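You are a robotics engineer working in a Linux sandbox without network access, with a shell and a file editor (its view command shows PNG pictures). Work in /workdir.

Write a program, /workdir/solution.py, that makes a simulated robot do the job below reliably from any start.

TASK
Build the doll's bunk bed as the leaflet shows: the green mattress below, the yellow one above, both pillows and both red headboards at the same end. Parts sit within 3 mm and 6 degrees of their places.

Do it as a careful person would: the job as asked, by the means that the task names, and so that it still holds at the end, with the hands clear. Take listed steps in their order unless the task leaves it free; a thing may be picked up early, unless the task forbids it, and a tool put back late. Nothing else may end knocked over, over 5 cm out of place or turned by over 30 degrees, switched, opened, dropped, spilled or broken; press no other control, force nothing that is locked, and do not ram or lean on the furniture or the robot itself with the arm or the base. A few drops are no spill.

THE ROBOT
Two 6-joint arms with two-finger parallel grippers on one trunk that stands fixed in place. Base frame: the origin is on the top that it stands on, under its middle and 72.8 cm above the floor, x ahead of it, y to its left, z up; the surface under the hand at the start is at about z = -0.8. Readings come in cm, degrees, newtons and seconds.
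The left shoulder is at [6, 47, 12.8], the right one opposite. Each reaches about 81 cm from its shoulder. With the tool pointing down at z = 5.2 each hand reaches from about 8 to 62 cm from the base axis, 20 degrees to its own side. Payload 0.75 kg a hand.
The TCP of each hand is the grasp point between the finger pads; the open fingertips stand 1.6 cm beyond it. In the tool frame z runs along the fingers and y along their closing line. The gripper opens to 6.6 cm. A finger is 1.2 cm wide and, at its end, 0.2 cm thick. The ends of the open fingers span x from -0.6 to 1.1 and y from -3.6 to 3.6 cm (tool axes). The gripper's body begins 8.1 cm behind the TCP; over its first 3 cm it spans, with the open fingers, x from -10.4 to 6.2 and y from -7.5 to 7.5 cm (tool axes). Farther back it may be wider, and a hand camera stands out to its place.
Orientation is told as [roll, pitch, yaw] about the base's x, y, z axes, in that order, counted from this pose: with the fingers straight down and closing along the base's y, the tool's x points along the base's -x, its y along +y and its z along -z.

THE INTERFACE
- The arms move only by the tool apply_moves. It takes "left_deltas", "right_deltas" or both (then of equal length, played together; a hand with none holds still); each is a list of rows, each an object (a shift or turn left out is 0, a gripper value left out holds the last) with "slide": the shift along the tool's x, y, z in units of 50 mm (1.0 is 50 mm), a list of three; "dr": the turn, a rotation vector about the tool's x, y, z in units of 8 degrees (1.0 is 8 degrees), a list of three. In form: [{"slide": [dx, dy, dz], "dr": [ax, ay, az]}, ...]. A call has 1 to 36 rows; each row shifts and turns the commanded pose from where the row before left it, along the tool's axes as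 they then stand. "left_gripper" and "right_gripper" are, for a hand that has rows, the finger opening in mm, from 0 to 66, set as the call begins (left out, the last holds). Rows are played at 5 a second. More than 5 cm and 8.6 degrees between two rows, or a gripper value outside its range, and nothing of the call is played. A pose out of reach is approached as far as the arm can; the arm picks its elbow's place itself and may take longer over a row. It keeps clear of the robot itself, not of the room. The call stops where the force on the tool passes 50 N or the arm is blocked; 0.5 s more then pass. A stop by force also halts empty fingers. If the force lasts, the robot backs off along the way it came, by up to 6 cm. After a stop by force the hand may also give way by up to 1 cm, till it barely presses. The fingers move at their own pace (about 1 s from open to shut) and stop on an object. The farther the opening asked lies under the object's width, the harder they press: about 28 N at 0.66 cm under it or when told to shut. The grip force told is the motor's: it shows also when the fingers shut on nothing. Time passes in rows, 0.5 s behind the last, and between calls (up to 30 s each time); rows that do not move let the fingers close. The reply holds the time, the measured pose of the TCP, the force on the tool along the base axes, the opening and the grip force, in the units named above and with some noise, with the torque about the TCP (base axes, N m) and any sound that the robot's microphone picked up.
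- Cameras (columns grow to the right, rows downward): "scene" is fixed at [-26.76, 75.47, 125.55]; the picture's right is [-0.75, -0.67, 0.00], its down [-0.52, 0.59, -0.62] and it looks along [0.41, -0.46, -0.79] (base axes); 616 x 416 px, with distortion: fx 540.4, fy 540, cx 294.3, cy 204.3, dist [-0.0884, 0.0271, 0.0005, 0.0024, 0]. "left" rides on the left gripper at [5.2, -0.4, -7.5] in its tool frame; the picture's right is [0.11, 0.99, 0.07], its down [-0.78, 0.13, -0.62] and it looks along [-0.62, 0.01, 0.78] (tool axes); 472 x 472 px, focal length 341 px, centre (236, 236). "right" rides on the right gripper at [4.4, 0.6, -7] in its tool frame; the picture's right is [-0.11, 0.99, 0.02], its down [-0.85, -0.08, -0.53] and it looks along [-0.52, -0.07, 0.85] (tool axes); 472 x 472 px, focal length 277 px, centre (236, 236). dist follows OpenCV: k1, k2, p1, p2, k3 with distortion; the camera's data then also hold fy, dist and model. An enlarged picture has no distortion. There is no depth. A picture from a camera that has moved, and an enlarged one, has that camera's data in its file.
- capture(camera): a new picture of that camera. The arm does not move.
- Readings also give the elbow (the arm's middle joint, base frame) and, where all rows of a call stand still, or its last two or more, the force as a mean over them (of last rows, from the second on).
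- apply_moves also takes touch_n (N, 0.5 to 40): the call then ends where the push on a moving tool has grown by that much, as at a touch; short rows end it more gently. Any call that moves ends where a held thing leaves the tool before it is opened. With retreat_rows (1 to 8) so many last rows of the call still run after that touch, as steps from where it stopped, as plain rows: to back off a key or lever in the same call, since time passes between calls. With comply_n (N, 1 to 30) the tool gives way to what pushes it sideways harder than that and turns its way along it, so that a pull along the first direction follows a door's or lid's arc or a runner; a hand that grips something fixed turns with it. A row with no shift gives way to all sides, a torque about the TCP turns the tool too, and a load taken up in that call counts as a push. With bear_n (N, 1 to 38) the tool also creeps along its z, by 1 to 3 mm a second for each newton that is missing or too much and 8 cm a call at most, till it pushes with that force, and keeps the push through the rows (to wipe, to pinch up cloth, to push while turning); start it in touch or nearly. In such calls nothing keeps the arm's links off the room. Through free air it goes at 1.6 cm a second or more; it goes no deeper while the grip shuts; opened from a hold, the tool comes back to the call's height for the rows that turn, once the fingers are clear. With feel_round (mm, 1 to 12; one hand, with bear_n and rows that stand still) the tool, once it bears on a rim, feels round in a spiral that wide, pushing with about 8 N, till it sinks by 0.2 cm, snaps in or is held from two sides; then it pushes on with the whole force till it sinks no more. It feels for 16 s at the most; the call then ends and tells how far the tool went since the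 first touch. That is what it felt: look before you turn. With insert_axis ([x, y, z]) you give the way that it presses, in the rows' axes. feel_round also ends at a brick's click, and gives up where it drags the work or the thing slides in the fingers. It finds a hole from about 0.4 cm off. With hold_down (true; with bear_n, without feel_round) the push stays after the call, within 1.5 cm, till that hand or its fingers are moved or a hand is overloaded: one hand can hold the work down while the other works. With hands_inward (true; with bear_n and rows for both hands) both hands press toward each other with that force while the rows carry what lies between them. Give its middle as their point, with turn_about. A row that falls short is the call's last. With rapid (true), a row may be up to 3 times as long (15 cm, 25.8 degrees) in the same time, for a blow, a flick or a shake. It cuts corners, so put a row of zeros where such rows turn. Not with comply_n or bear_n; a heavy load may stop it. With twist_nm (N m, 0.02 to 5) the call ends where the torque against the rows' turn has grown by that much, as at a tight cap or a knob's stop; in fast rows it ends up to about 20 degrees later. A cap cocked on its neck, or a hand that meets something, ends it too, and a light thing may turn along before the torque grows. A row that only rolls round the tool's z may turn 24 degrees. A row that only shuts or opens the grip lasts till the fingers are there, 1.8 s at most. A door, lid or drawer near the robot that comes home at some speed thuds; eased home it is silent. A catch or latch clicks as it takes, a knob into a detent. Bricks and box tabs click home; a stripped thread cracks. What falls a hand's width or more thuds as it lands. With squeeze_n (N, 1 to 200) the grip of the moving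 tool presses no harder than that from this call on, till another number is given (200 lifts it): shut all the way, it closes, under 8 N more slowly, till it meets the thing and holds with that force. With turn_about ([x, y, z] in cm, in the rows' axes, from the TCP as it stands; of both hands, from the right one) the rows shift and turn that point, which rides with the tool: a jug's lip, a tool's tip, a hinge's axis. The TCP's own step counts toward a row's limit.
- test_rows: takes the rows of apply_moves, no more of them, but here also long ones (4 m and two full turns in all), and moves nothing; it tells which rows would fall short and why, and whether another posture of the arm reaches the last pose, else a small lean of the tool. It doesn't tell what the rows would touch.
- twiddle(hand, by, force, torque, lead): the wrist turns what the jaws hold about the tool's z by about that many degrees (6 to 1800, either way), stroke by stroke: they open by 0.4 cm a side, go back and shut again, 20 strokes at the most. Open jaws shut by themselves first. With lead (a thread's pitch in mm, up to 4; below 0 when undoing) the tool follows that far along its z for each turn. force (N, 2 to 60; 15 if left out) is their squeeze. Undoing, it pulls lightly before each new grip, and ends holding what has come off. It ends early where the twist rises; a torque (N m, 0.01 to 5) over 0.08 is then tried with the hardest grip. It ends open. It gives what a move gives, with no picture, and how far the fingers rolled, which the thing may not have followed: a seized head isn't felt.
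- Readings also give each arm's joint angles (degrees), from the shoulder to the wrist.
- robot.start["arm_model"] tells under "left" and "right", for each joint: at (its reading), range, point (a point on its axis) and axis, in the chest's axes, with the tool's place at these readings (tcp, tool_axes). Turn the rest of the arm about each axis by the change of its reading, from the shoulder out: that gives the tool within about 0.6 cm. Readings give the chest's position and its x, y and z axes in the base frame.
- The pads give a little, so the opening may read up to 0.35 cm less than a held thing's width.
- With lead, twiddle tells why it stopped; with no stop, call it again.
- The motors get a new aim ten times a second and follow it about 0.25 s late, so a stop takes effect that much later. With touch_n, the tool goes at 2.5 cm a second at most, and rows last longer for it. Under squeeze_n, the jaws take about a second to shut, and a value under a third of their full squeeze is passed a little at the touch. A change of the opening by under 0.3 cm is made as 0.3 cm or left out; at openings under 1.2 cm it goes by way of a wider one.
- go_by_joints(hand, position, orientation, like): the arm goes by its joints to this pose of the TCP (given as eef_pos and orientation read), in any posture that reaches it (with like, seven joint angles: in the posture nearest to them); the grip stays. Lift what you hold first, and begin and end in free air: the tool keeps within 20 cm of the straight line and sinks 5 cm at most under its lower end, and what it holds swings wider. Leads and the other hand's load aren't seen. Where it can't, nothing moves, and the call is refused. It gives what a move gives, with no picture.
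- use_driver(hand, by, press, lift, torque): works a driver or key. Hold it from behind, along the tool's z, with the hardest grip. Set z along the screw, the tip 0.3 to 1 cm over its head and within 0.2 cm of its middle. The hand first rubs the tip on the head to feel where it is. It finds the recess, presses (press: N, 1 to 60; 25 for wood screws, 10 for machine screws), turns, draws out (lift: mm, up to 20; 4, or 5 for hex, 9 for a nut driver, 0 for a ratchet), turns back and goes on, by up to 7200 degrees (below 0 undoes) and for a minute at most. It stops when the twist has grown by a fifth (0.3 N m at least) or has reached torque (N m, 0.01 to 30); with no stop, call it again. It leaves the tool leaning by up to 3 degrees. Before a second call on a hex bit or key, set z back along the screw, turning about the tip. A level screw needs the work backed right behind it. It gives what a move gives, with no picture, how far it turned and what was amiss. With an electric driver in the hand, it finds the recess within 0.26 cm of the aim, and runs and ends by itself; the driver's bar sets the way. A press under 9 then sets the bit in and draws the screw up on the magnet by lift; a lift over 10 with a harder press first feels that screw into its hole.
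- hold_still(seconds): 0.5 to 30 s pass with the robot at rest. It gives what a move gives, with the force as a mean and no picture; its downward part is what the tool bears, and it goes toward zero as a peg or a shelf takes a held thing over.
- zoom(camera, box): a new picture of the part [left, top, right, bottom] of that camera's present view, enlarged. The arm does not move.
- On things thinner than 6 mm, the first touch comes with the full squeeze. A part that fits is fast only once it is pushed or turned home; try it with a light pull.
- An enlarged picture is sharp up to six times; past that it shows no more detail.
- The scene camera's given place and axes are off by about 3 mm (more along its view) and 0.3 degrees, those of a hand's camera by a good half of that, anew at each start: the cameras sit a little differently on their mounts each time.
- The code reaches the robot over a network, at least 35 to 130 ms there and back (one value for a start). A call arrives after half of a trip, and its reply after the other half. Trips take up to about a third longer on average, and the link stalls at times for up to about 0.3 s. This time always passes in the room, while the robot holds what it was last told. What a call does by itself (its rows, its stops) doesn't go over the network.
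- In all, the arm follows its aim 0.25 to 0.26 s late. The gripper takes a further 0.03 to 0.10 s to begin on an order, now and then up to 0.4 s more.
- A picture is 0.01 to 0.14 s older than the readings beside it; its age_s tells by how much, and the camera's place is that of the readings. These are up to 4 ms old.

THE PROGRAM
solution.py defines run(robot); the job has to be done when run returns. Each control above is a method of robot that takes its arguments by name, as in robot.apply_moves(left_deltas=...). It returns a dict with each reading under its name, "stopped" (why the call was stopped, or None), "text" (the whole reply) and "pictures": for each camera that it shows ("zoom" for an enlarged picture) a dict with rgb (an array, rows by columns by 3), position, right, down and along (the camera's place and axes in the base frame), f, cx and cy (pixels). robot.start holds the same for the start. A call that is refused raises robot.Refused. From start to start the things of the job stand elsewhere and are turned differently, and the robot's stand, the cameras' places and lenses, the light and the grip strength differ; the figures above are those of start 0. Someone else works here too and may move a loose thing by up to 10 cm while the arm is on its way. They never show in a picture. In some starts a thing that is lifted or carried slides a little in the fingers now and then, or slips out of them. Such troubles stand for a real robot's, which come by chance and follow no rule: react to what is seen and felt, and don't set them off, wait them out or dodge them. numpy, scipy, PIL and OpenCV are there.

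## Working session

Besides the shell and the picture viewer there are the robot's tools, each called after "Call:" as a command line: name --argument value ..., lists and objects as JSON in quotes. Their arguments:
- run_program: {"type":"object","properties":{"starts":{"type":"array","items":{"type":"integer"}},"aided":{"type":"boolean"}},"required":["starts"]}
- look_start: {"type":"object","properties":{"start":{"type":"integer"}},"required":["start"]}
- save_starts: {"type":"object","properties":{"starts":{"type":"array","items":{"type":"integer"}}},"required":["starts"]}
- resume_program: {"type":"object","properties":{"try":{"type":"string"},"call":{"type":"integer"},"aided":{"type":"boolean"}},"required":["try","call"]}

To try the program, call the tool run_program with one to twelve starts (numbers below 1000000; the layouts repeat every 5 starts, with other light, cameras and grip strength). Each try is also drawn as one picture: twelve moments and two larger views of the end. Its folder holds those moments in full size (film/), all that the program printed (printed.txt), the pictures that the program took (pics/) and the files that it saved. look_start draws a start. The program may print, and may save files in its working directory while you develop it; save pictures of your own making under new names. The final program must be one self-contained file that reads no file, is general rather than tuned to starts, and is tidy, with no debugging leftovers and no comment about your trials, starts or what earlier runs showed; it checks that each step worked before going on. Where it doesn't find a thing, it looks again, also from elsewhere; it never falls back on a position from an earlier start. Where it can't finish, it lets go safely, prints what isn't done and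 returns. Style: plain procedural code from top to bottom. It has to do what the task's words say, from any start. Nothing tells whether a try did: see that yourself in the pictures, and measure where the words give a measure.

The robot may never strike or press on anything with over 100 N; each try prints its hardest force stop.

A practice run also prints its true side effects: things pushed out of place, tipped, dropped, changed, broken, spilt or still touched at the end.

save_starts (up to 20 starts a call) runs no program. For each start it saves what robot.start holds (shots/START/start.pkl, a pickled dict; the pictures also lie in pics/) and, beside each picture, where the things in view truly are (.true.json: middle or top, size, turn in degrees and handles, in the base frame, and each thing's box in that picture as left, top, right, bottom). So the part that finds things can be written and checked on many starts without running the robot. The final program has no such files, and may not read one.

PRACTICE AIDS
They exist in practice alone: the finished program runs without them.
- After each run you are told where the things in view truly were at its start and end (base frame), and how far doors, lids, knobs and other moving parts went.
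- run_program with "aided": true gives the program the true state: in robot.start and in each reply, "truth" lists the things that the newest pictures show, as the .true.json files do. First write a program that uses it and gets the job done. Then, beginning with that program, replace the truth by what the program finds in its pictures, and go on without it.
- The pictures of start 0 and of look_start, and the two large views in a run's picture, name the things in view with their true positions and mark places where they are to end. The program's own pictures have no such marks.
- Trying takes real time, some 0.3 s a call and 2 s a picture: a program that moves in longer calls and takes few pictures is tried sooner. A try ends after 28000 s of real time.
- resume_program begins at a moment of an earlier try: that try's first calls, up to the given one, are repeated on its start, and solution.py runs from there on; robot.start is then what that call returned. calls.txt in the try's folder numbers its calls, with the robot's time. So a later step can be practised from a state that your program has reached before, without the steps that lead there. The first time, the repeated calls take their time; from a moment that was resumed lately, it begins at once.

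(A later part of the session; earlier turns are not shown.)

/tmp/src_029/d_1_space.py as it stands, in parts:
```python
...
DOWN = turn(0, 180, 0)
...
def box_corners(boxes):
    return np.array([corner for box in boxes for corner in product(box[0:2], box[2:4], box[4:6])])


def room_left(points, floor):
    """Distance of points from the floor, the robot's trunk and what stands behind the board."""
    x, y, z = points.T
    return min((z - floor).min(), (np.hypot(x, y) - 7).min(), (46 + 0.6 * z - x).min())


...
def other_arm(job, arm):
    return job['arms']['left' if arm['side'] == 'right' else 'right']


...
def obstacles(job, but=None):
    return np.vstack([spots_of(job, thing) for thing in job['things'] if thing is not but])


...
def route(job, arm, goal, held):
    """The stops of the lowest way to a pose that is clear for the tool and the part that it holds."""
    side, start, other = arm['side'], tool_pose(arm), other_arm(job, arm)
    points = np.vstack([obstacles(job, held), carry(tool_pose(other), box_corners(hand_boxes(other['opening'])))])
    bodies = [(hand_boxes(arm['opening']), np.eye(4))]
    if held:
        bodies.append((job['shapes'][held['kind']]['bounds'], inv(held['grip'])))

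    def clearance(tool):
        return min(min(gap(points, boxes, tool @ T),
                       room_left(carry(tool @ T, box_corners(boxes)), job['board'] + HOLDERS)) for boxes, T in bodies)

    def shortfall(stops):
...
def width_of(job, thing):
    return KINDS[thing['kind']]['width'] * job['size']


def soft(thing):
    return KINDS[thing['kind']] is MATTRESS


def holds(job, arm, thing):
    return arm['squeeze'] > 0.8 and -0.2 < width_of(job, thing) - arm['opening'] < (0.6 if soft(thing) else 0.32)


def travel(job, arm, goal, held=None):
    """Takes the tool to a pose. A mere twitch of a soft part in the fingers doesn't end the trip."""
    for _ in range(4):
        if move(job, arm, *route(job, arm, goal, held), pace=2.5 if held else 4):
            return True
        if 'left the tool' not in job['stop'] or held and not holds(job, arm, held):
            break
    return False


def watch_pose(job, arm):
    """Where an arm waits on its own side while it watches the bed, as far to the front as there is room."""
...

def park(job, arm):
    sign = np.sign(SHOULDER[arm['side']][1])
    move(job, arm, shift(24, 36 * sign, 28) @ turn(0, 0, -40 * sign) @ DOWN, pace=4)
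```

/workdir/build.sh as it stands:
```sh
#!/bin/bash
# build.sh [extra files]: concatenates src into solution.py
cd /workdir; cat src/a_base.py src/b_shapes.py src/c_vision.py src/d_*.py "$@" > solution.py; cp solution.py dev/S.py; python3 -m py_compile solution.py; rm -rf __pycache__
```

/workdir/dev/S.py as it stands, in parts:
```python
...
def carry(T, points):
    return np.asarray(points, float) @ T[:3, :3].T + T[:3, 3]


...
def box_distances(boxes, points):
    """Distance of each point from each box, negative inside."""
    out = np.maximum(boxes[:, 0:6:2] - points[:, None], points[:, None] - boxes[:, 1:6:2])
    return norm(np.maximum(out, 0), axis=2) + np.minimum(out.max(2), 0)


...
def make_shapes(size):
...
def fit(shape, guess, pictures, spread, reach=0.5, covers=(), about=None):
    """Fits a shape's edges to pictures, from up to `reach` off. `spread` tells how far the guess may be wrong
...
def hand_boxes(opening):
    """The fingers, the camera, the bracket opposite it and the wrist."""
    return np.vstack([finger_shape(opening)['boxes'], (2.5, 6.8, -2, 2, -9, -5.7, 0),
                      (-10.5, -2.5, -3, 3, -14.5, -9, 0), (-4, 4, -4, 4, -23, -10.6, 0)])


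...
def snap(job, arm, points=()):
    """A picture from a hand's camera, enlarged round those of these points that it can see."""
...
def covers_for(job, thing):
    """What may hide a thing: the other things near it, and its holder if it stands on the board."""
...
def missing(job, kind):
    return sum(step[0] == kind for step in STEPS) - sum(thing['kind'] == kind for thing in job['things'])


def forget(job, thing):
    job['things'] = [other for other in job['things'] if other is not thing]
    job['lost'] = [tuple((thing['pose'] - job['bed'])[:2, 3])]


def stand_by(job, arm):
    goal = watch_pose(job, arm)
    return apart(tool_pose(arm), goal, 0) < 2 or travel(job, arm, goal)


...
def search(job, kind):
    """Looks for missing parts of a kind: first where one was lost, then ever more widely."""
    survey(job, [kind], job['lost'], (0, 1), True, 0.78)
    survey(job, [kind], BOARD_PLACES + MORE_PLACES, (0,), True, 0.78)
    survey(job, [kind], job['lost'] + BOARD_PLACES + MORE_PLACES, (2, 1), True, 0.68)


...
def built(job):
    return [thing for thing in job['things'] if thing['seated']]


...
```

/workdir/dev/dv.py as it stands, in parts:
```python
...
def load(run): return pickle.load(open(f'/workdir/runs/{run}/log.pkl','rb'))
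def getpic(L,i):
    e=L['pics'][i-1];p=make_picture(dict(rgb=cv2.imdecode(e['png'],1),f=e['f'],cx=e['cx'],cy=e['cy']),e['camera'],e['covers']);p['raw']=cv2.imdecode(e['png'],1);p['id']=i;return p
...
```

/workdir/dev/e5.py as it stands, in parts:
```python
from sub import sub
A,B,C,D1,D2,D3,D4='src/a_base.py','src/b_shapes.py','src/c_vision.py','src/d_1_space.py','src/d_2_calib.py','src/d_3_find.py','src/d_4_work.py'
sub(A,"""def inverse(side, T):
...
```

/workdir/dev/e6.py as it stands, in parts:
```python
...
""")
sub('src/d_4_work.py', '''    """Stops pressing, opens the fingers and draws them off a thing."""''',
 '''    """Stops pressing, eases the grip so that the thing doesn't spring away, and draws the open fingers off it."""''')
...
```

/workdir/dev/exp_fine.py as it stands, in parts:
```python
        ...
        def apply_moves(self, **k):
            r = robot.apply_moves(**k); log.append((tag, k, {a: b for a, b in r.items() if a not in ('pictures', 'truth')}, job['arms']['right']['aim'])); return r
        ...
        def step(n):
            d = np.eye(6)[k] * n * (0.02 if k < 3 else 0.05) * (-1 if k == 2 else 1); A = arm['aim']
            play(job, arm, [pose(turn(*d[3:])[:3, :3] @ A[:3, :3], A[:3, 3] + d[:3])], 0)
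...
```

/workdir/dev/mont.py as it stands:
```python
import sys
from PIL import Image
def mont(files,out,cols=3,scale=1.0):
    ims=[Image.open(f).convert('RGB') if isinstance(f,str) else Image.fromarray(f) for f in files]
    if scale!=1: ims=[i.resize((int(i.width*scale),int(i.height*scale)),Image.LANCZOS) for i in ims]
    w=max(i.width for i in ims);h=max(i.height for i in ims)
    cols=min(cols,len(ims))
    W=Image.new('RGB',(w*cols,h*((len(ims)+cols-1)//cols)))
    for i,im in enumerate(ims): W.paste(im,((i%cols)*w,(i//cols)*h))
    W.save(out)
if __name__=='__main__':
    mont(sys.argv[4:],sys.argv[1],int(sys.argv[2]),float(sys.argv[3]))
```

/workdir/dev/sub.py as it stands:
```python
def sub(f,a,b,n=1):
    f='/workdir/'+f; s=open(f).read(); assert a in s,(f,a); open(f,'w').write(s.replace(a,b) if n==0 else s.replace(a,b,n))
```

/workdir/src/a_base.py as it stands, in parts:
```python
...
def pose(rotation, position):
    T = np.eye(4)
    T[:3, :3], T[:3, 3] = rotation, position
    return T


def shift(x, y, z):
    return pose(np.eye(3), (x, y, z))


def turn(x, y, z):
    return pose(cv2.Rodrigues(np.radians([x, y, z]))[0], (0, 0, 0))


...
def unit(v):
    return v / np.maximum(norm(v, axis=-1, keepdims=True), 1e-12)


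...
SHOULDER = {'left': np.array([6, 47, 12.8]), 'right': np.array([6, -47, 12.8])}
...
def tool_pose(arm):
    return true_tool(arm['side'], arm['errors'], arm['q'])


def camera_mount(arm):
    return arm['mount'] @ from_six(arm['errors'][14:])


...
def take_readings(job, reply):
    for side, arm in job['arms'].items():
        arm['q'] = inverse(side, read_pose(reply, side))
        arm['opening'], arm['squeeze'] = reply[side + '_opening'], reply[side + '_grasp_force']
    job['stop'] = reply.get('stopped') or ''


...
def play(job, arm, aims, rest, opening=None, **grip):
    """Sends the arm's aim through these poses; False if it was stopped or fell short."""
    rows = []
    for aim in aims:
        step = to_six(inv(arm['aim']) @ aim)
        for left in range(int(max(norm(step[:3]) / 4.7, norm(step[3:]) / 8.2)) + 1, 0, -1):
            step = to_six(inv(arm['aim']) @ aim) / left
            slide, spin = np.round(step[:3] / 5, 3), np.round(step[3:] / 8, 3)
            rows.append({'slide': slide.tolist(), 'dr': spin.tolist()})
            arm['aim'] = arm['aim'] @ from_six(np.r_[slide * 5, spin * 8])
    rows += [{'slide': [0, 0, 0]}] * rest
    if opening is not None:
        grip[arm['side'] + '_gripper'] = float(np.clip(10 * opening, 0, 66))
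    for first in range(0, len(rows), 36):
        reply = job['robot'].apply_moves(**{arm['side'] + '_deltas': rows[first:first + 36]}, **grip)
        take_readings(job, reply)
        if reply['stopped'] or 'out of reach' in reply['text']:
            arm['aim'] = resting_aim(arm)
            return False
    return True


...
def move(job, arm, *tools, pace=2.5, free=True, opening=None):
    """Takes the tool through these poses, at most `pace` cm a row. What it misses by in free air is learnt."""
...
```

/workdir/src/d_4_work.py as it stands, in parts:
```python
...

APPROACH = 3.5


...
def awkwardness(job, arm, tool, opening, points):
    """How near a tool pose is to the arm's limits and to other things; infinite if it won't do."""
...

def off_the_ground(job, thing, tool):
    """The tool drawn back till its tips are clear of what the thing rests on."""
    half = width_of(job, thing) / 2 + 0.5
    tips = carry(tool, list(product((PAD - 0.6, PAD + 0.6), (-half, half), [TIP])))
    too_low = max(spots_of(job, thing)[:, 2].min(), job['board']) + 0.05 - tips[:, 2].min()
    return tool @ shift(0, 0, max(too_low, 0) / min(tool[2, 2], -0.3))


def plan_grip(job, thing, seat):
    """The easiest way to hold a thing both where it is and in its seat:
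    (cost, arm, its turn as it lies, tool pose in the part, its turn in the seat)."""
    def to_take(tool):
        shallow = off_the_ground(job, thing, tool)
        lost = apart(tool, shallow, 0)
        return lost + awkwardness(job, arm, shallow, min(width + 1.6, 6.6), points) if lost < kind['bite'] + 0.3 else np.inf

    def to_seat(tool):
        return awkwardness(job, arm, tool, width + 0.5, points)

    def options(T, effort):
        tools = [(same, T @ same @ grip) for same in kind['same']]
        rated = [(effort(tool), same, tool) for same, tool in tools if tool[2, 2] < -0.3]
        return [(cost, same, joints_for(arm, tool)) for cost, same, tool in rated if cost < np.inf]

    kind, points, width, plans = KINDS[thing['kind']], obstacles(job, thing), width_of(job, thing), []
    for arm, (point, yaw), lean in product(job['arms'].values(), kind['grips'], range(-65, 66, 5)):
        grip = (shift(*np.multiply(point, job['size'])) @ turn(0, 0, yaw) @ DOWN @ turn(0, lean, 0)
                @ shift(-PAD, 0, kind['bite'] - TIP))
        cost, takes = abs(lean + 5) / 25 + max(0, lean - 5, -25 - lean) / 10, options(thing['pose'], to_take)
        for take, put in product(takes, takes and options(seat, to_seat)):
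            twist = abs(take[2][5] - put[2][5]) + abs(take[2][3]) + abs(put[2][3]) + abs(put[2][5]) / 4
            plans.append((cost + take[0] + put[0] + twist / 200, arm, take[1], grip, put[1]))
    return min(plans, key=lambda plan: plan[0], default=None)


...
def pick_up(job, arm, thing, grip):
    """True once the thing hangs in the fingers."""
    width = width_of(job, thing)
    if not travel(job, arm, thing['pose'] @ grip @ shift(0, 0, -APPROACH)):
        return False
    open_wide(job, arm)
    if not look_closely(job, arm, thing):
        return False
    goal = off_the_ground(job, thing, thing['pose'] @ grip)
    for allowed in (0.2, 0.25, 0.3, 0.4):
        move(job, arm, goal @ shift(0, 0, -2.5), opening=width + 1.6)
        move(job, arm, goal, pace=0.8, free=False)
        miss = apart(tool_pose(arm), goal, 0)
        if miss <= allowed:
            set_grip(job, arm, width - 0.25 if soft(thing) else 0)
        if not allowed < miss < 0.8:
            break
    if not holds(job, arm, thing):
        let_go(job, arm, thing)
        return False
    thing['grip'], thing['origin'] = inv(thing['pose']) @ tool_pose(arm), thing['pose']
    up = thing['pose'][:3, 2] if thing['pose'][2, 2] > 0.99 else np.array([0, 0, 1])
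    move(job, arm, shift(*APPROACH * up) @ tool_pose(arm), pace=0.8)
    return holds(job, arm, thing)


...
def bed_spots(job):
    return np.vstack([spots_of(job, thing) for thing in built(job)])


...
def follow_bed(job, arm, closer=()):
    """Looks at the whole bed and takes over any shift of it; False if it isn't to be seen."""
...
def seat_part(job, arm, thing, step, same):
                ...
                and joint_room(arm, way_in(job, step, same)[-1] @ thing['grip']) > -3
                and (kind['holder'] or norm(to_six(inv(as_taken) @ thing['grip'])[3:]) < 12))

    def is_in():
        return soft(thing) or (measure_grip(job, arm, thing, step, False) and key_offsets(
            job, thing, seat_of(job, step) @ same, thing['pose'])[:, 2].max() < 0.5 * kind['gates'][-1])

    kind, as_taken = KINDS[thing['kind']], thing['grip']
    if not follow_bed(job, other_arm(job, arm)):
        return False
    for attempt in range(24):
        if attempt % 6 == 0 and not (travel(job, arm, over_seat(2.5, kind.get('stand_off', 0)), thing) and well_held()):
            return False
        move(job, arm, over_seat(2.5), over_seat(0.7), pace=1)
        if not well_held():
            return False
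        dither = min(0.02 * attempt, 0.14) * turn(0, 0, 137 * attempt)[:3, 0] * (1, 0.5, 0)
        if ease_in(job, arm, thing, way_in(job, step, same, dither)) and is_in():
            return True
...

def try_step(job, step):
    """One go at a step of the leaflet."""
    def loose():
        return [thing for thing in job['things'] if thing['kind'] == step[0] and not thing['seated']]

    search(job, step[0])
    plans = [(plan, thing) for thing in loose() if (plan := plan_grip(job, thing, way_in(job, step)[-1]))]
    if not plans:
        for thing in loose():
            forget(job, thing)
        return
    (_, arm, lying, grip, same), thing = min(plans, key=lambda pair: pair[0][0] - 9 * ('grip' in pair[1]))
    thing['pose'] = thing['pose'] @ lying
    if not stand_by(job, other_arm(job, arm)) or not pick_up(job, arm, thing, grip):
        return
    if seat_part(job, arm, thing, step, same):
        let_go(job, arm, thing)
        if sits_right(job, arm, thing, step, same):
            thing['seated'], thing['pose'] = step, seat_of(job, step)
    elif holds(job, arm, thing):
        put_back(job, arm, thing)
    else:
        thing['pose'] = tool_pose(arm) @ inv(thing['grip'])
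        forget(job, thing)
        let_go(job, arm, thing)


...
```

```bash
cd /workdir && grep TEST runs/034_start53/log.txt | cut -d' ' -f3- | sort -s -k1,2
```

```text
0.4 0.25 0 True [(5.22, 3.8), (5.22, 3.1), [-0.9, 2.1, 0], (5.22, 4.1), [-0.8, 2.2, 0]]
0.4 0.25 0 True [(5.19, 3.7), (5.19, 3.5), [-0.8, 2.2, 0], (5.19, 3.9), [-0.8, 2.2, 0]]
0.4 0.25 0 True [(5.19, 3.4), (5.19, 3.5), [-0.9, 2.1, 0], (5.19, 4.0), [-0.9, 2.1, 0]]
0.4 0.25 0 True [(5.07, 3.6), (5.07, 3.7), [-0.8, 2.3, 0], (5.07, 3.6), [-0.9, 2.2, 0]]
0.4 0.25 0 True [(5.19, 3.5), (5.19, 2.9), [-0.9, 2.1, 0], (5.19, 3.5), [-0.9, 2.1, 0]]
0.4 0.25 0 True [(5.19, 3.9), (5.19, 3.7), [-0.9, 2.1, 0], (5.19, 3.5), [-0.9, 2.1, 0]]
0.4 0.25 0 True [(5.07, 3.4), (5.07, 3.6), [-0.7, 2.4, 1], (5.07, 3.6), [-0.7, 2.4, 0]]
0.4 0.25 0 True [(5.19, 3.0), (5.19, 3.2), [-0.7, 2.3, 0], (5.19, 4.1), [-0.7, 2.2, 0]]
0.4 0.5 0 True [(4.98, 3.3), (4.98, 3.6), [-0.6, 2.5, 0], (4.98, 3.6), [-1.0, 2.1, 1]]
0.4 0.5 0 True [(4.98, 4.0), (4.98, 3.2), [-0.8, 2.4, 0], (4.98, 4.1), [-0.8, 2.4, 0]]
0.4 0.5 0 True [(4.89, 7.8), (4.89, 7.6), [-0.6, 2.7, 0], (4.89, 7.4), [-0.6, 2.6, 1]]
0.4 0.5 0 True [(4.98, 3.5), (4.98, 4.0), [-0.6, 2.5, 0], (4.98, 3.5), [-0.6, 2.5, 0]]
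0.4 0.5 0 True [(4.98, 3.0), (4.98, 4.3), [-0.7, 2.5, 0], (4.98, 4.2), [-0.7, 2.4, 0]]
0.4 0.5 0 True [(4.98, 3.9), (4.98, 3.4), [-0.7, 2.5, 0], (4.98, 3.8), [-0.8, 2.4, 0]]
0.4 0.5 0 True [(4.98, 3.7), (4.98, 3.5), [-0.7, 2.5, 0], (4.98, 3.4), [-0.7, 2.5, 0]]
0.4 0.5 0 True [(4.98, 3.5), (4.98, 3.8), [-0.8, 2.5, 0], (4.98, 3.5), [-0.7, 2.4, 0]]
0.7 0.25 0 True [(5.07, 3.9), (5.07, 4.2), [-0.4, 2.7, 0], (5.07, 3.7), [-0.4, 2.7, 0]]
0.7 0.25 0 True [(5.07, 3.6), (5.07, 3.6), [-0.4, 2.7, 0], (5.07, 3.6), [-0.4, 2.7, 0]]
0.7 0.25 0 True [(5.22, 3.8), (5.22, 3.6), [-0.5, 2.4, 0], (5.22, 3.6), [-0.5, 2.4, 0]]
0.7 0.25 0 True [(5.07, 3.6), (5.07, 3.5), [-0.4, 2.7, 0], (5.07, 3.6), [-0.4, 2.6, 1]]
0.7 0.25 0 True [(5.07, 3.6), (5.07, 4.0), [-0.4, 2.7, 0], (5.07, 3.7), [-0.5, 2.6, 0]]
0.7 0.25 0 True [(5.16, 3.4), (5.16, 4.2), [-0.5, 2.5, 0], (5.16, 3.6), [-0.5, 2.5, 0]]
0.7 0.25 0 True [(5.07, 4.0), (5.07, 3.5), [-0.4, 2.7, 0], (5.07, 3.5), [-0.5, 2.6, 0]]
0.7 0.25 0 True [(5.07, 4.1), (5.07, 3.9), [-0.4, 2.7, 1], (5.07, 3.4), [-0.4, 2.7, 0]]
0.7 0.5 0 True [(4.98, 3.2), (4.98, 3.7), [-0.4, 2.8, 0], (4.98, 3.4), [-0.4, 2.7, 0]]
0.7 0.5 0 True [(4.98, 3.6), (4.98, 3.2), [-0.4, 2.8, 0], (4.98, 3.4), [-0.4, 2.7, 1]]
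0.7 0.5 0 True [(4.89, 7.6), (4.89, 7.3), [-0.4, 2.8, 0], (4.89, 7.8), [-0.4, 2.8, 0]]
0.7 0.5 0 True [(4.98, 3.9), (4.98, 4.0), [-0.4, 2.7, 0], (4.98, 3.7), [-0.5, 2.7, 0]]
0.7 0.5 0 True [(4.98, 3.8), (4.98, 3.3), [-0.4, 2.8, 0], (4.98, 4.0), [-0.4, 2.8, 1]]
0.7 0.5 0 True [(4.98, 4.0), (4.98, 3.8), [-0.5, 2.7, 0], (4.98, 3.8), [-0.5, 2.7, 0]]
0.7 0.5 0 True [(4.98, 3.8), (4.98, 3.8), [-0.3, 2.9, 0], (4.98, 3.6), [-0.4, 2.8, 1]]
0.7 0.5 0 True [(4.98, 3.7), (4.98, 3.6), [-0.4, 2.8, 0], (4.98, 3.5), [-0.4, 2.8, 0]]
```

```bash
cd /workdir && grep -n "204.9" runs/029_start53/calls.txt; cat > solution.py <<'EOF'
def run(robot):
    r = robot.apply_moves(left_deltas=[{'slide': [0, 0, 0]}] * 5)
    print(r['left_opening'], r['left_grasp_force'], r['left_eef_pos'])
    print([t for t in robot.capture(camera='left')['truth'] if 'green' in t['name']])
EOF
```

```text
76:76 204.9 s apply_moves
```

Call:
resume_program --try "029_start53" --call 76 --aided true

```text
start 53: the program ran to its end; ended at 207 s after 2 calls; force stops 0; side effects: bunk green is still touched; picture: runs/035_start53/film.png
truly, at the start (base frame, cm): bed post middle [40.6, 27.5, 5.7], turned 180.0 degrees; bed post middle [40.3, 23.8, 5.7], turned 103.0 degrees; bed post middle [40.1, 20.0, 5.7], turned -134.0 degrees; bed post middle [39.9, 16.2, 5.7], turned -3.0 degrees; upper bunk frame middle [33.2, 21.2, 3.0], turned 93.0 degrees; bed slat middle [18.7, -14.7, 1.8], turned 87.0 degrees; bed slat middle [18.4, -19.4, 1.8], turned -93.0 degrees; bed slat middle [16.8, -24.5, 1.8], turned -82.0 degrees; green mattress middle [20.4, 23.0, 2.0], turned -93.0 degrees; yellow mattress middle [21.0, -32.3, 2.0], turned -3.0 degrees; guard rail middle [31.7, -18.8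, 3.0], turned 87.0 degrees; bunk ladder middle [31.9, -30.6, 7.8], turned -93.0 degrees; lower bunk frame middle [22.9, 0.7, 3.6], turned -93.0 degrees; blue work board middle [30.0, 0.3, 1.4], turned -93.0 degrees; leaflet middle [58.9, 37.1, 13.2], turned -93.0 degrees; toy crane jib middle [72.2, -4.5, 14.4], turned to 0.0 degrees (shut 0.0, open 90.0)
truly, at the end (base frame, cm): bed post middle [40.6, 27.5, 5.7], turned 180.0 degrees; bed post middle [40.3, 23.8, 5.7], turned 103.0 degrees; bed post middle [40.1, 20.0, 5.7], turned -134.0 degrees; upper bunk frame middle [33.2, 21.2, 3.0], turned 93.0 degrees; bed slat middle [18.7, -14.7, 1.8], turned 87.0 degrees; bed slat middle [18.4, -19.4, 1.8], turned -93.0 degrees; bed slat middle [16.8, -24.5, 1.8], turned -82.0 degrees; green mattress middle [23.0, 0.7, 8.0], turned -93.0 degrees; yellow mattress middle [21.0, -32.3, 2.0], turned -3.0 degrees; guard rail middle [31.7, -18.8, 3.0], turned 87.0 degrees; bunk ladder middle [31.9, -30.6, 7.8], turned -93.0 degrees; lower bunk frame middle [22.9, 0.7, 3.6], turned -93.0 degrees; blue work board middle [30.0, 0.3, 1.4], turned -93.0 degrees
truly, parts that move: toy crane jib turns from 0 (shut) to 90 (open) degrees: 0 at the start, 0 to 0 on the way, 0 at the end
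5.22 3.8 [22.47, 0.36, 9.17]
[{'name': 'green mattress', 'centre': [23.0, 0.7, 8.0], 'size': [13.8, 5.4, 2.5], 'yaw': -93.0, 'tilt': 0, 'foot_top_z': [6.5, 9.5]}]
```

```bash
cd /workdir; ./build.sh dev/debug.py; cat > dev/a.py <<'EOF'
import pickle, numpy as np
from S import *
np.set_printoptions(suppress=True, precision=2, linewidth=200)
log = pickle.load(open('/workdir/runs/029_start46/log.pkl','rb'))
last={}
def surf(boxes):
    return np.array([p for b in boxes for p in product(*[np.linspace(b[2*i],b[2*i+1],int((b[2*i+1]-b[2*i])/1.5)+2) for i in range(3)])])
P=surf(hand_boxes(6.6))
for m in log['moves']:
    last[m['side']]=m['T']
    if len(last)==2:
        d=box_distances(hand_boxes(1.2), carry(inv(last['right'])@last['left'],P)).min()
        if d<12: print(m['side'], last['left'][:3,3], last['right'][:3,3], last['right'][:3,2], last['right'][:3,0], round(d,1))
import glob
for f in sorted(glob.glob('/workdir/runs/029_*/log.pkl'))[1:]:
    log = pickle.load(open(f,'rb')); last={}; ds=[]
    for m in log['moves']:
        last[m['side']]=m['T']
        if len(last)==2: ds.append(box_distances(hand_boxes(1.2), carry(inv(last['right'])@last['left'],P)).min())
    print(f, np.sort(ds)[:5])
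EOF
cd dev && python3 a.py; rm -f log.txt; cat tplan.py
```

```text
right [ 6.94 13.51 26.82] [20.43  0.   22.55] [ 0.07 -0.08 -0.99] [-0.6  0.8 -0.1] 10.0
right [ 6.94 13.51 26.82] [21.84 -0.02 22.95] [ 0.02 -0.03 -1.  ] [0.99 0.12 0.02] 9.9
left [20.49 -8.75 13.08] [  6.12 -15.07  28.45] [ 0.57  0.42 -0.7 ] [-0.55 -0.43 -0.71] 9.0
left [20.35 -8.93 11.34] [  6.12 -15.07  28.45] [ 0.57  0.42 -0.7 ] [-0.55 -0.43 -0.71] 8.8
left [20.37 -8.95 10.35] [  6.12 -15.07  28.45] [ 0.57  0.42 -0.7 ] [-0.55 -0.43 -0.71] 8.9
left [20.37 -8.87  9.07] [  6.12 -15.07  28.45] [ 0.57  0.42 -0.7 ] [-0.55 -0.43 -0.71] 9.3
left [20.45 -8.21 12.38] [  6.12 -15.07  28.45] [ 0.57  0.42 -0.7 ] [-0.55 -0.43 -0.71] 9.0
right [ 8.87 15.09 28.35] [19.9   7.32 13.57] [ 0.8  -0.19 -0.57] [ 0.55 -0.14  0.82] -1.7
right [ 8.87 15.09 28.35] [19.86  7.23 13.34] [ 0.8  -0.2  -0.57] [ 0.55 -0.14  0.82] -1.5
right [ 8.87 15.09 28.35] [19.84  7.13 12.68] [ 0.8  -0.2  -0.57] [ 0.56 -0.12  0.82] -0.9
right [ 8.87 15.09 28.35] [19.84  7.13 12.68] [ 0.8  -0.2  -0.57] [ 0.56 -0.12  0.82] -0.9
right [ 8.87 15.09 28.35] [19.84  7.13 12.68] [ 0.8  -0.2  -0.57] [ 0.56 -0.12  0.82] -0.9
right [ 8.87 15.09 28.35] [19.84  7.13 12.68] [ 0.8  -0.2  -0.57] [ 0.56 -0.12  0.82] -0.9
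right [ 8.87 15.09 28.35] [19.84  7.13 12.68] [ 0.8  -0.2  -0.57] [ 0.56 -0.12  0.82] -0.9
right [ 8.87 15.09 28.35] [19.84  7.13 12.68] [ 0.8  -0.2  -0.57] [ 0.56 -0.12  0.82] -0.9
right [ 8.87 15.09 28.35] [19.84  7.13 12.68] [ 0.8  -0.2  -0.57] [ 0.56 -0.12  0.82] -0.9
right [ 8.87 15.09 28.35] [19.84  7.13 12.68] [ 0.8  -0.2  -0.57] [ 0.56 -0.12  0.82] -0.9
/workdir/runs/029_start47/log.pkl [6.12 6.17 6.19 6.2  6.2 ]
/workdir/runs/029_start48/log.pkl [6.05 6.17 6.35 6.47 6.59]
/workdir/runs/029_start49/log.pkl [4.25 4.25 4.36 4.42 4.47]
/workdir/runs/029_start50/log.pkl [7.17 7.18 7.22 7.32 7.34]
/workdir/runs/029_start53/log.pkl [6.97 7.17 7.83 7.95 7.96]
from dv import *
import json
def synth(s):
    st=pickle.load(open(f'/workdir/shots/{s}/start.pkl','rb'))
    class R: start=st
    job=start_job(R);th={};rng=np.random.default_rng(int(s))
    for a in job['arms'].values(): a['errors']=rng.normal(size=20)*ERROR_SPREAD*.6
    for c in('scene','left','right'):
        for t in json.load(open(f'/workdir/shots/{s}/pics/000_{c}.true.json'))['things']: th[(t['name'],tuple(t['centre']))]=t
    th=list(th.values());low=[t for t in th if t['name']=='lower bunk frame']
    if not low: return None
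    low=low[0];size=max(low['size'])/17.8;job['size']=size;job['shapes']=make_shapes(size);job['board']=low['foot_top_z'][0];job['things']=[]
    for t in th:
        k=NAMES.get(t['name'],t['name'])
        if k not in KINDS: continue
        T=shift(*t['centre'][:2],job['board']+KINDS[k]['stands'][0][2]*size)@turn(0,0,t['yaw']+180)
        if k=='ladder': T=T@shift(0,.6,0)
        job['things'].append(dict(kind=k,pose=T,seated=k=='lower frame'))
        if k=='lower frame': job['bed']=T
    return job
def lean(p): return round(float(np.degrees(np.arcsin(p[3][2,0]))))
if __name__=='__main__':
  for s in sys.argv[1:]:
    job=synth(s);out=[]
    if not job: continue
    for st in STEPS:
        th=[t for t in job['things'] if t['kind']==st[0] and not t['seated']]
        if st[0]=='post': th=sorted(th,key=lambda t:t['pose'][1,3])[:1]
        ps=[(p,t) for t in th if (p:=plan_grip(job,t,way_in(job,st)[-1]))]
        if not ps:
            out.append(st[0][:3]+(':NONE' if th else ':-'));t=th[0] if th else dict(kind=st[0]);job['things']+=[] if th else [t]
        else:
            p,t=min(ps,key=lambda p:p[0][0]);out.append(f"{st[0][:3]}:{p[0]:.1f}{p[1]['side'][0]}{lean(p)}")
        t['seated'],t['pose']=st,seat_of(job,st)
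    print(s,round(job['size'],2),round(heading(job['bed'][:,0])),*out,flush=True)
```

```bash
cd /workdir && cat > dev/e7.py <<'EOF'
from sub import sub
sub('src/a_base.py', "    job['stop'] = reply.get('stopped') or ''\n", "    job['reply'] = reply.get('text', '')\n")
sub('src/d_1_space.py', '''def room_left(points, floor):''', '''def hand_points(tool):
    boxes = hand_boxes(6.6)
    return carry(tool, [point for box in boxes for point in product(*np.linspace(box[0:6:2], box[1:6:2], 3).T)])


def room_left(points, floor):''')
sub('src/d_1_space.py', '''    side, start, other = arm['side'], tool_pose(arm), other_arm(job, arm)
    points = np.vstack([obstacles(job, held), carry(tool_pose(other), box_corners(hand_boxes(other['opening'])))])
''', '''    side, start = arm['side'], tool_pose(arm)
    points = np.vstack([obstacles(job, held), hand_points(tool_pose(other_arm(job, arm)))])
''')
sub('src/d_1_space.py', '''    return arm['squeeze'] > 0.8 and -0.2 < width_of(job, thing) - arm['opening'] < (0.6 if soft(thing) else 0.32)
''', '''    """Whether the fingers stand as they would on this thing. Foam is too soft to be felt: it has to be seen."""
    squashed = width_of(job, thing) - arm['opening']
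    return 0 < squashed < 0.9 if soft(thing) else arm['squeeze'] > 2 and -0.2 < squashed < 0.32


def parked(arm):
    sign = np.sign(SHOULDER[arm['side']][1])
    return shift(24, 36 * sign, 28) @ turn(0, 0, -40 * sign) @ DOWN
''')
sub('src/d_1_space.py', '''    """Takes the tool to a pose. A mere twitch of a soft part in the fingers doesn't end the trip."""
    for _ in range(4):
        if move(job, arm, *route(job, arm, goal, held), pace=2.5 if held else 4):
            return True
        if 'left the tool' not in job['stop'] or held and not holds(job, arm, held):
            break
''', '''    """Takes the tool to a pose. The other arm makes way, and a mere twitch of the held part doesn't end the trip."""
    other = other_arm(job, arm)
    for _ in range(5):
        if move(job, arm, *route(job, arm, goal, held), pace=2.5 if held else 4):
            return True
        if 'other arm' in job['reply']:
            move(job, other, *route(job, other, parked(other), None))
        elif 'left the tool' not in job['reply'] or held and not holds(job, arm, held):
            break
''')
sub('src/d_1_space.py', '''def park(job, arm):
    sign = np.sign(SHOULDER[arm['side']][1])
    move(job, arm, shift(24, 36 * sign, 28) @ turn(0, 0, -40 * sign) @ DOWN, pace=4)


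''', '')
sub('src/d_2_calib.py', "        park(job, arm)\n", "        move(job, arm, parked(arm), pace=4)\n")
sub('src/d_4_work.py', "width - 0.25 if soft(thing) else 0", "width - 0.4 if soft(thing) else 0")
sub('src/d_4_work.py', "    elif holds(job, arm, thing):\n        put_back", "    elif arm['opening'] > 0.3:\n        put_back")
sub('src/d_4_work.py', '''        return awkwardness(job, arm, tool, width + 0.5, points)
''', '''        return awkwardness(job, arm, tool, width + 0.5, np.vstack([points, watched[arm['side']]]))
''')
sub('src/d_4_work.py', '''    for arm, (point, yaw), lean in product(job['arms']''', '''    watched = {side: watcher_points(job, other_arm(job, arm), seat) for side, arm in job['arms'].items()}
    for arm, (point, yaw), lean in product(job['arms']''')
sub('src/d_4_work.py', '''def off_the_ground(''', '''def watcher_points(job, arm, seat):
    """The room that an arm needs to watch a seat: its hand, with a margin, and half of its line of sight."""
    tool = watch_pose(job, arm)
    eye = (tool @ camera_mount(arm))[:3, 3]
    sight = seat[:3, 3] - eye
    return np.vstack([hand_points(tool) + 2 * unit(sight), np.linspace(eye, eye + sight / 2, 12)])


def off_the_ground(''')
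EOF
cd dev && python3 e7.py && cd .. && ./build.sh && cd dev && python3 tplan.py 0 1 2 3 4; cat dv.py | head -40
```

```text
0 0.94 95 gre:0.6l-5 pos:0.3l-10 pos:0.1l-5 pos:0.1l-5 pos:0.0l-5 upp:0.3l-5 sla:1.1r-10 sla:0.3r-5 sla:3.9r-30 yel:1.2r-5 gua:0.3r-5 lad:1.4r-5
1 0.97 85 gre:0.6l-5 pos:0.7l-15 pos:0.3l-10 pos:0.1l-5 pos:0.1l-5 upp:0.8l-5 sla:0.6r-5 sla:0.2r-5 sla:3.1r-30 yel:1.1r-5 gua:0.2r-5 lad:1.4r-5
2 0.98 90 gre:0.6l-5 pos:0.3l-10 pos:0.1l-5 pos:0.1l-5 pos:0.1l-5 upp:0.8l-5 sla:1.3r-10 sla:0.2r-5 sla:2.8r-25 yel:1.1r-5 gua:0.2r-5 lad:1.3r-5
3 0.94 87 gre:0.6l-5 pos:0.4l-10 pos:0.0l-5 pos:0.1l-5 pos:0.1l-5 upp:0.8l-5 sla:0.6r-5 sla:0.2r-5 sla:3.1r-25 yel:1.2r-5 gua:0.3r-5 lad:1.4r-5
4 0.96 89 gre:0.6l-5 pos:0.3l-10 pos:0.1l-5 pos:0.1l-5 pos:0.0l-5 upp:0.8l-5 sla:1.8r-20 sla:0.2r-5 sla:3.0r-30 yel:1.2r-5 gua:0.5r-10 lad:1.3r-5
import sys,os,pickle,time
sys.path.insert(0,'/workdir/dev')
_src=''.join(open('/workdir/src/'+f).read() for f in sorted(os.listdir('/workdir/src')) if f.endswith('.py'))
open('/tmp/S_clean.py','w').write(_src);exec(compile(_src,'/tmp/S_clean.py','exec'))
from mont import mont
np.set_printoptions(suppress=True,linewidth=200,precision=2)
def load(run): return pickle.load(open(f'/workdir/runs/{run}/log.pkl','rb'))
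def getpic(L,i):
    e=L['pics'][i-1];p=make_picture(dict(rgb=cv2.imdecode(e['png'],1),f=e['f'],cx=e['cx'],cy=e['cy']),e['camera'],e['covers']);p['raw']=cv2.imdecode(e['png'],1);p['id']=i;return p
def dot(im,uv,c,r=12):
    for u,v in np.reshape(uv,(-1,2)): cv2.circle(im,(int(np.clip(u,-999,999)*16),int(np.clip(v,-999,999)*16)),r,c,-1,cv2.LINE_AA,4)
def drawbox(im,p,boxes,T,c=(0,255,0)):
    for b in boxes:
        P=carry(T,box_corners([b]))
        for i in range(8):
            for k in(1,2,4):
                if not i&k:
                    Q=np.linspace(P[i],P[i+k],20);Q=Q[carry(inv(p['camera']),Q)[:,2]>.5]
                    if len(Q)>1: cv2.polylines(im,[(project(p,Q)*16).astype(np.int32)],False,c,1,cv2.LINE_AA,4)
def draw(p,items,im=None,text=''):
    im=p['raw'].copy() if im is None else im
    for (sh,T,*cv),c in zip(items,[(0,255,0),(255,0,255),(0,255,255),(255,255,0)]*9): dot(im,seen_edges(sh,T,p,cv[0] if cv else [])[1],c,10)
    cv2.putText(im,f"{p['id']} {text}",(3,14),0,.5,(0,0,0),3);cv2.putText(im,f"{p['id']} {text}",(3,14),0,.5,(255,255,255));return im
def show(run,ids,cols=3,scale=1,plain=False):
    L=load(run) if isinstance(run,str) else run;ims=[]
    for i in ids:
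        p=getpic(L,i);last={}
        for f in L['pics'][i-1]['fits']:
            if id(f['shape']) not in last or f['score']>=last[id(f['shape'])]['score']: last[id(f['shape'])]=f
        im=p['raw'].copy()
        for f,c in zip(last.values(),[(0,255,0),(255,0,255),(0,255,255),(255,255,0)]*9):
            p['camera']=f['camera']
            if not plain: dot(im,seen_edges(f['shape'],f['T'],p,f['covers'])[1],c,10)
        ims.append(draw(p,[],im,' '.join(f"{f['score']:.2f}" for f in last.values())))
    mont(ims,'/workdir/pics/m.png',cols,scale)
if __name__=='__main__':
    show(sys.argv[1],[int(a) for a in sys.argv[4:]],int(sys.argv[2]),abs(float(sys.argv[3])),float(sys.argv[3])<0)
NAMES={'bed post':'post','upper bunk frame':'upper frame','bed slat':'slat','bunk ladder':'ladder','lower bunk frame':'lower frame'}
def truths(L,k):
    job=L['job'];t=[t for t in L['truth'] if t['name']=='lower bunk frame'][0]
```

```bash
cd /workdir; cat > dev/a.py <<'EOF'
from dv import *
import re,glob
for run in ['029_start46','029_start47','029_start48','029_start49','029_start50','029_start53','027_start40','027_start41','027_start42','027_start43','027_start44','027_start45']:
    txt=open(f'/workdir/runs/{run}/log.txt').read(); L=load(run)
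    m=re.search(r"STEP \('upper frame'.*call (\d+)[\s\S]*?look True #(\d+)",txt)
    call,ids=(int(m[1]),[int(m[2])+1]) if m else (237,[128,137])
    n,job=pickle.load(open(f'/workdir/runs/{run}/state{call}.pkl','rb')); job['shapes']=make_shapes(job['size'])
    for i in ids:
        p=getpic(L,i)
        print(run,i,[round(float(fit(job['shapes']['post'],t['pose'],[p],(0.15,0.15,0.05,1,1,1),0.3,covers_for(job,t))[1]),2) for t in built(job) if t['kind']=='post'])
EOF
cd dev && python3 a.py; cd ..; for s in 46 47 49 50; do grep -h "spot" runs/029_start$s/log.txt | sed 's/#[^ ]* //g; s/^\S* spot //' | grep '\[' | sed -E 's/\[([-0-9.]+) ([-0-9.]+) [^]]*\]/(\1,\2)/g' | tr '\n' ' '; echo; done
```

```text
029_start46 128 [0.06, 0.03, 0.88]
029_start46 137 [0.54, 0.05, 0.9]
029_start47 134 [0.87, 0.87, 0.9, 0.88]
029_start48 168 [0.87, 0.71, 0.82, 0.77]
029_start49 127 [0.84, 0.84, 0.81, 0.85]
029_start50 134 [0.89, 0.86, 0.8, 0.91]
029_start53 131 [0.85, 0.84, 0.67, 0.86]
027_start40 129 [0.87, 0.86, 0.76, 0.84]
027_start41 126 [0.9, 0.88, 0.86, 0.86]
027_start42 156 [0.81, 0.85, 0.82, 0.87]
027_start43 135 [0.85, 0.88, 0.91, 0.69]
027_start44 142 [0.84, 0.85, 0.75, 0.83]
027_start45 131 [0.91, 0.9, 0.85, 0.89]
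yellow mattress -> (21.8,-34.7) ladder -> (32.5,-33) guard rail -> (32.9,-21.1) slat -> (19.1,-26.3) (19.4,-21.5) (19.8,-16.7) green mattress -> (22.4,21.8) upper frame -> (33.9,21.1) post -> (42.1,14.6) (43,26.1) (42.7,22.2) (42.4,18.4) post -> (27.4,-18) 
yellow mattress -> (24.6,-32.9) ladder -> (35.4,-30.5) guard rail -> (34.9,-18.3) slat -> (21.3,-24.6) (21.3,-19.6) (21.3,-14.7) green mattress -> (21.2,24.6) upper frame -> (33.3,25.1) post -> (41.8,18.4) (42,30.3) (41.9,26.3) (41.9,22.4) 
yellow mattress -> (25.4,-30.6) ladder -> (35.9,-28.2) guard rail -> (35.5,-16.2) slat -> (22.1,-22.4) (21.7,-16.9) (22.1,-12.8) green mattress -> (21.9,25.8) upper frame -> (32.7,27.5) post -> (42,19.9) (42,23.7) (42.1,31.4) (42,27.6) 
yellow mattress -> (28.8,-30.4) slat -> (24.6,-22.7) (24.2,-18) (23.6,-13.3) ladder -> (38.8,-26.9) guard rail -> (37,-15.2) green mattress -> (19.2,24.1) upper frame -> (30.1,24) post -> (39.4,20.4) (38.2,31.7) (39,24.2) (38.6,28) 
```

```bash
cd /workdir && cat > dev/e8.py <<'EOF'
from sub import sub
sub('src/a_base.py', '''        reply = job['robot'].apply_moves(**{arm['side'] + '_deltas': rows[first:first + 36]}, **grip)
        take_readings(job, reply)
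''', '''        try:
            reply = job['robot'].apply_moves(**{arm['side'] + '_deltas': rows[first:first + 36]}, **grip)
        except job['robot'].Refused:
            reply = dict(job['robot'].hold_still(seconds=0.5), stopped='refused')
        take_readings(job, reply)
''')
sub('src/a_base.py', "False if it was stopped or fell short.", "False if it was refused, was stopped or fell short.")
sub('src/d_4_work.py', '''    move(job, arm, shift(*APPROACH * up) @ tool_pose(arm), pace=0.8)
    return holds(job, arm, thing)
''', '''    move(job, arm, shift(*APPROACH * up) @ tool_pose(arm), pace=0.8)
    return arm['opening'] > SHUT
''')
sub('src/d_4_work.py', "    elif arm['opening'] > 0.3:", "    elif arm['opening'] > SHUT:")
sub('src/d_4_work.py', "APPROACH = 3.5\n", "APPROACH, SHUT = 3.5, 0.3\n")
sub('src/d_4_work.py', '''    if not follow_bed(job, other_arm(job, arm)):
        return False
    for attempt''', '''    if not holds(job, arm, thing) or not follow_bed(job, other_arm(job, arm)):
        return False
    for attempt''')
sub('src/d_4_work.py', '''def try_step(job, step):''', '''def posts_stand(job):
    """Looks from both sides whether the posts are still in their holes, and forgets those that aren't."""
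    pictures = [snap(job, arm, bed_spots(job)) for arm in job['arms'].values()
                if stand_by(job, arm) and follow_bed(job, arm)]
    for post in [thing for thing in built(job) if thing['kind'] == 'post']:
        scores = [fit(job['shapes']['post'], post['pose'], [picture], (0.15, 0.15, 0.05, 1, 1, 1), 0.3,
                      covers_for(job, post))[1] for picture in pictures]
        if scores and np.mean(scores) < 0.42:
            forget(job, post)
    return not missing(job, 'post')


def try_step(job, step):''')
sub('src/d_4_work.py', '''    search(job, step[0])
''', '''    if step[0] == 'upper frame' and not posts_stand(job):
        return
    search(job, step[0])
''')
EOF
cd dev && python3 e8.py && cd .. && ./build.sh dev/debug.py; cat > dev/a.py <<'EOF'
import json,cv2,numpy as np,glob
from mont import mont
ims=[]
for s in [0,6,12,18,24,31,37,38]:
    try: d=json.load(open(f'/workdir/shots/{s}/pics/000_scene.true.json'))
    except Exception as e: continue
    b=[t['box'] for t in d['things'] if t['name']=='leaflet']
    if not b: continue
    l,t,r,bt=b[0]; im=cv2.imread(f'/workdir/shots/{s}/pics/000_scene.png')[max(t,0):bt,max(l,0):r,::-1]
    ims.append(np.ascontiguousarray(cv2.resize(im,(400,330),interpolation=cv2.INTER_CUBIC)))
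mont(ims,'/workdir/pics/m.png',4,1)
EOF
cd dev; python3 a.py
```

```text
(no output)
```

View /workdir/pics/m.png

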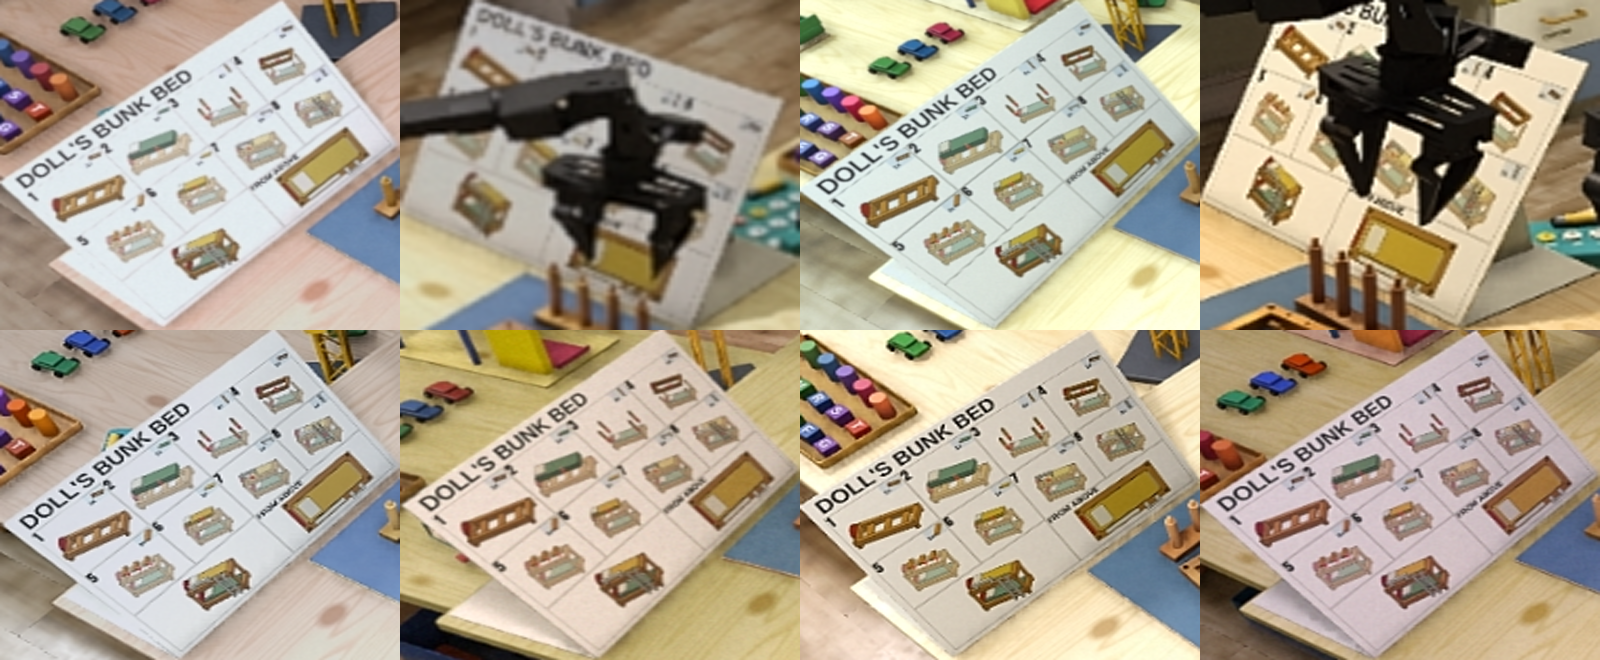

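```bash
cd /workdir && rm -rf /tmp/src_036 && cp -r src /tmp/src_036; df -h /workdir | tail -1; du -sh runs
```

```text
/dev/vda        252G  8.6G   73G  11% /
6.5G	runs
```

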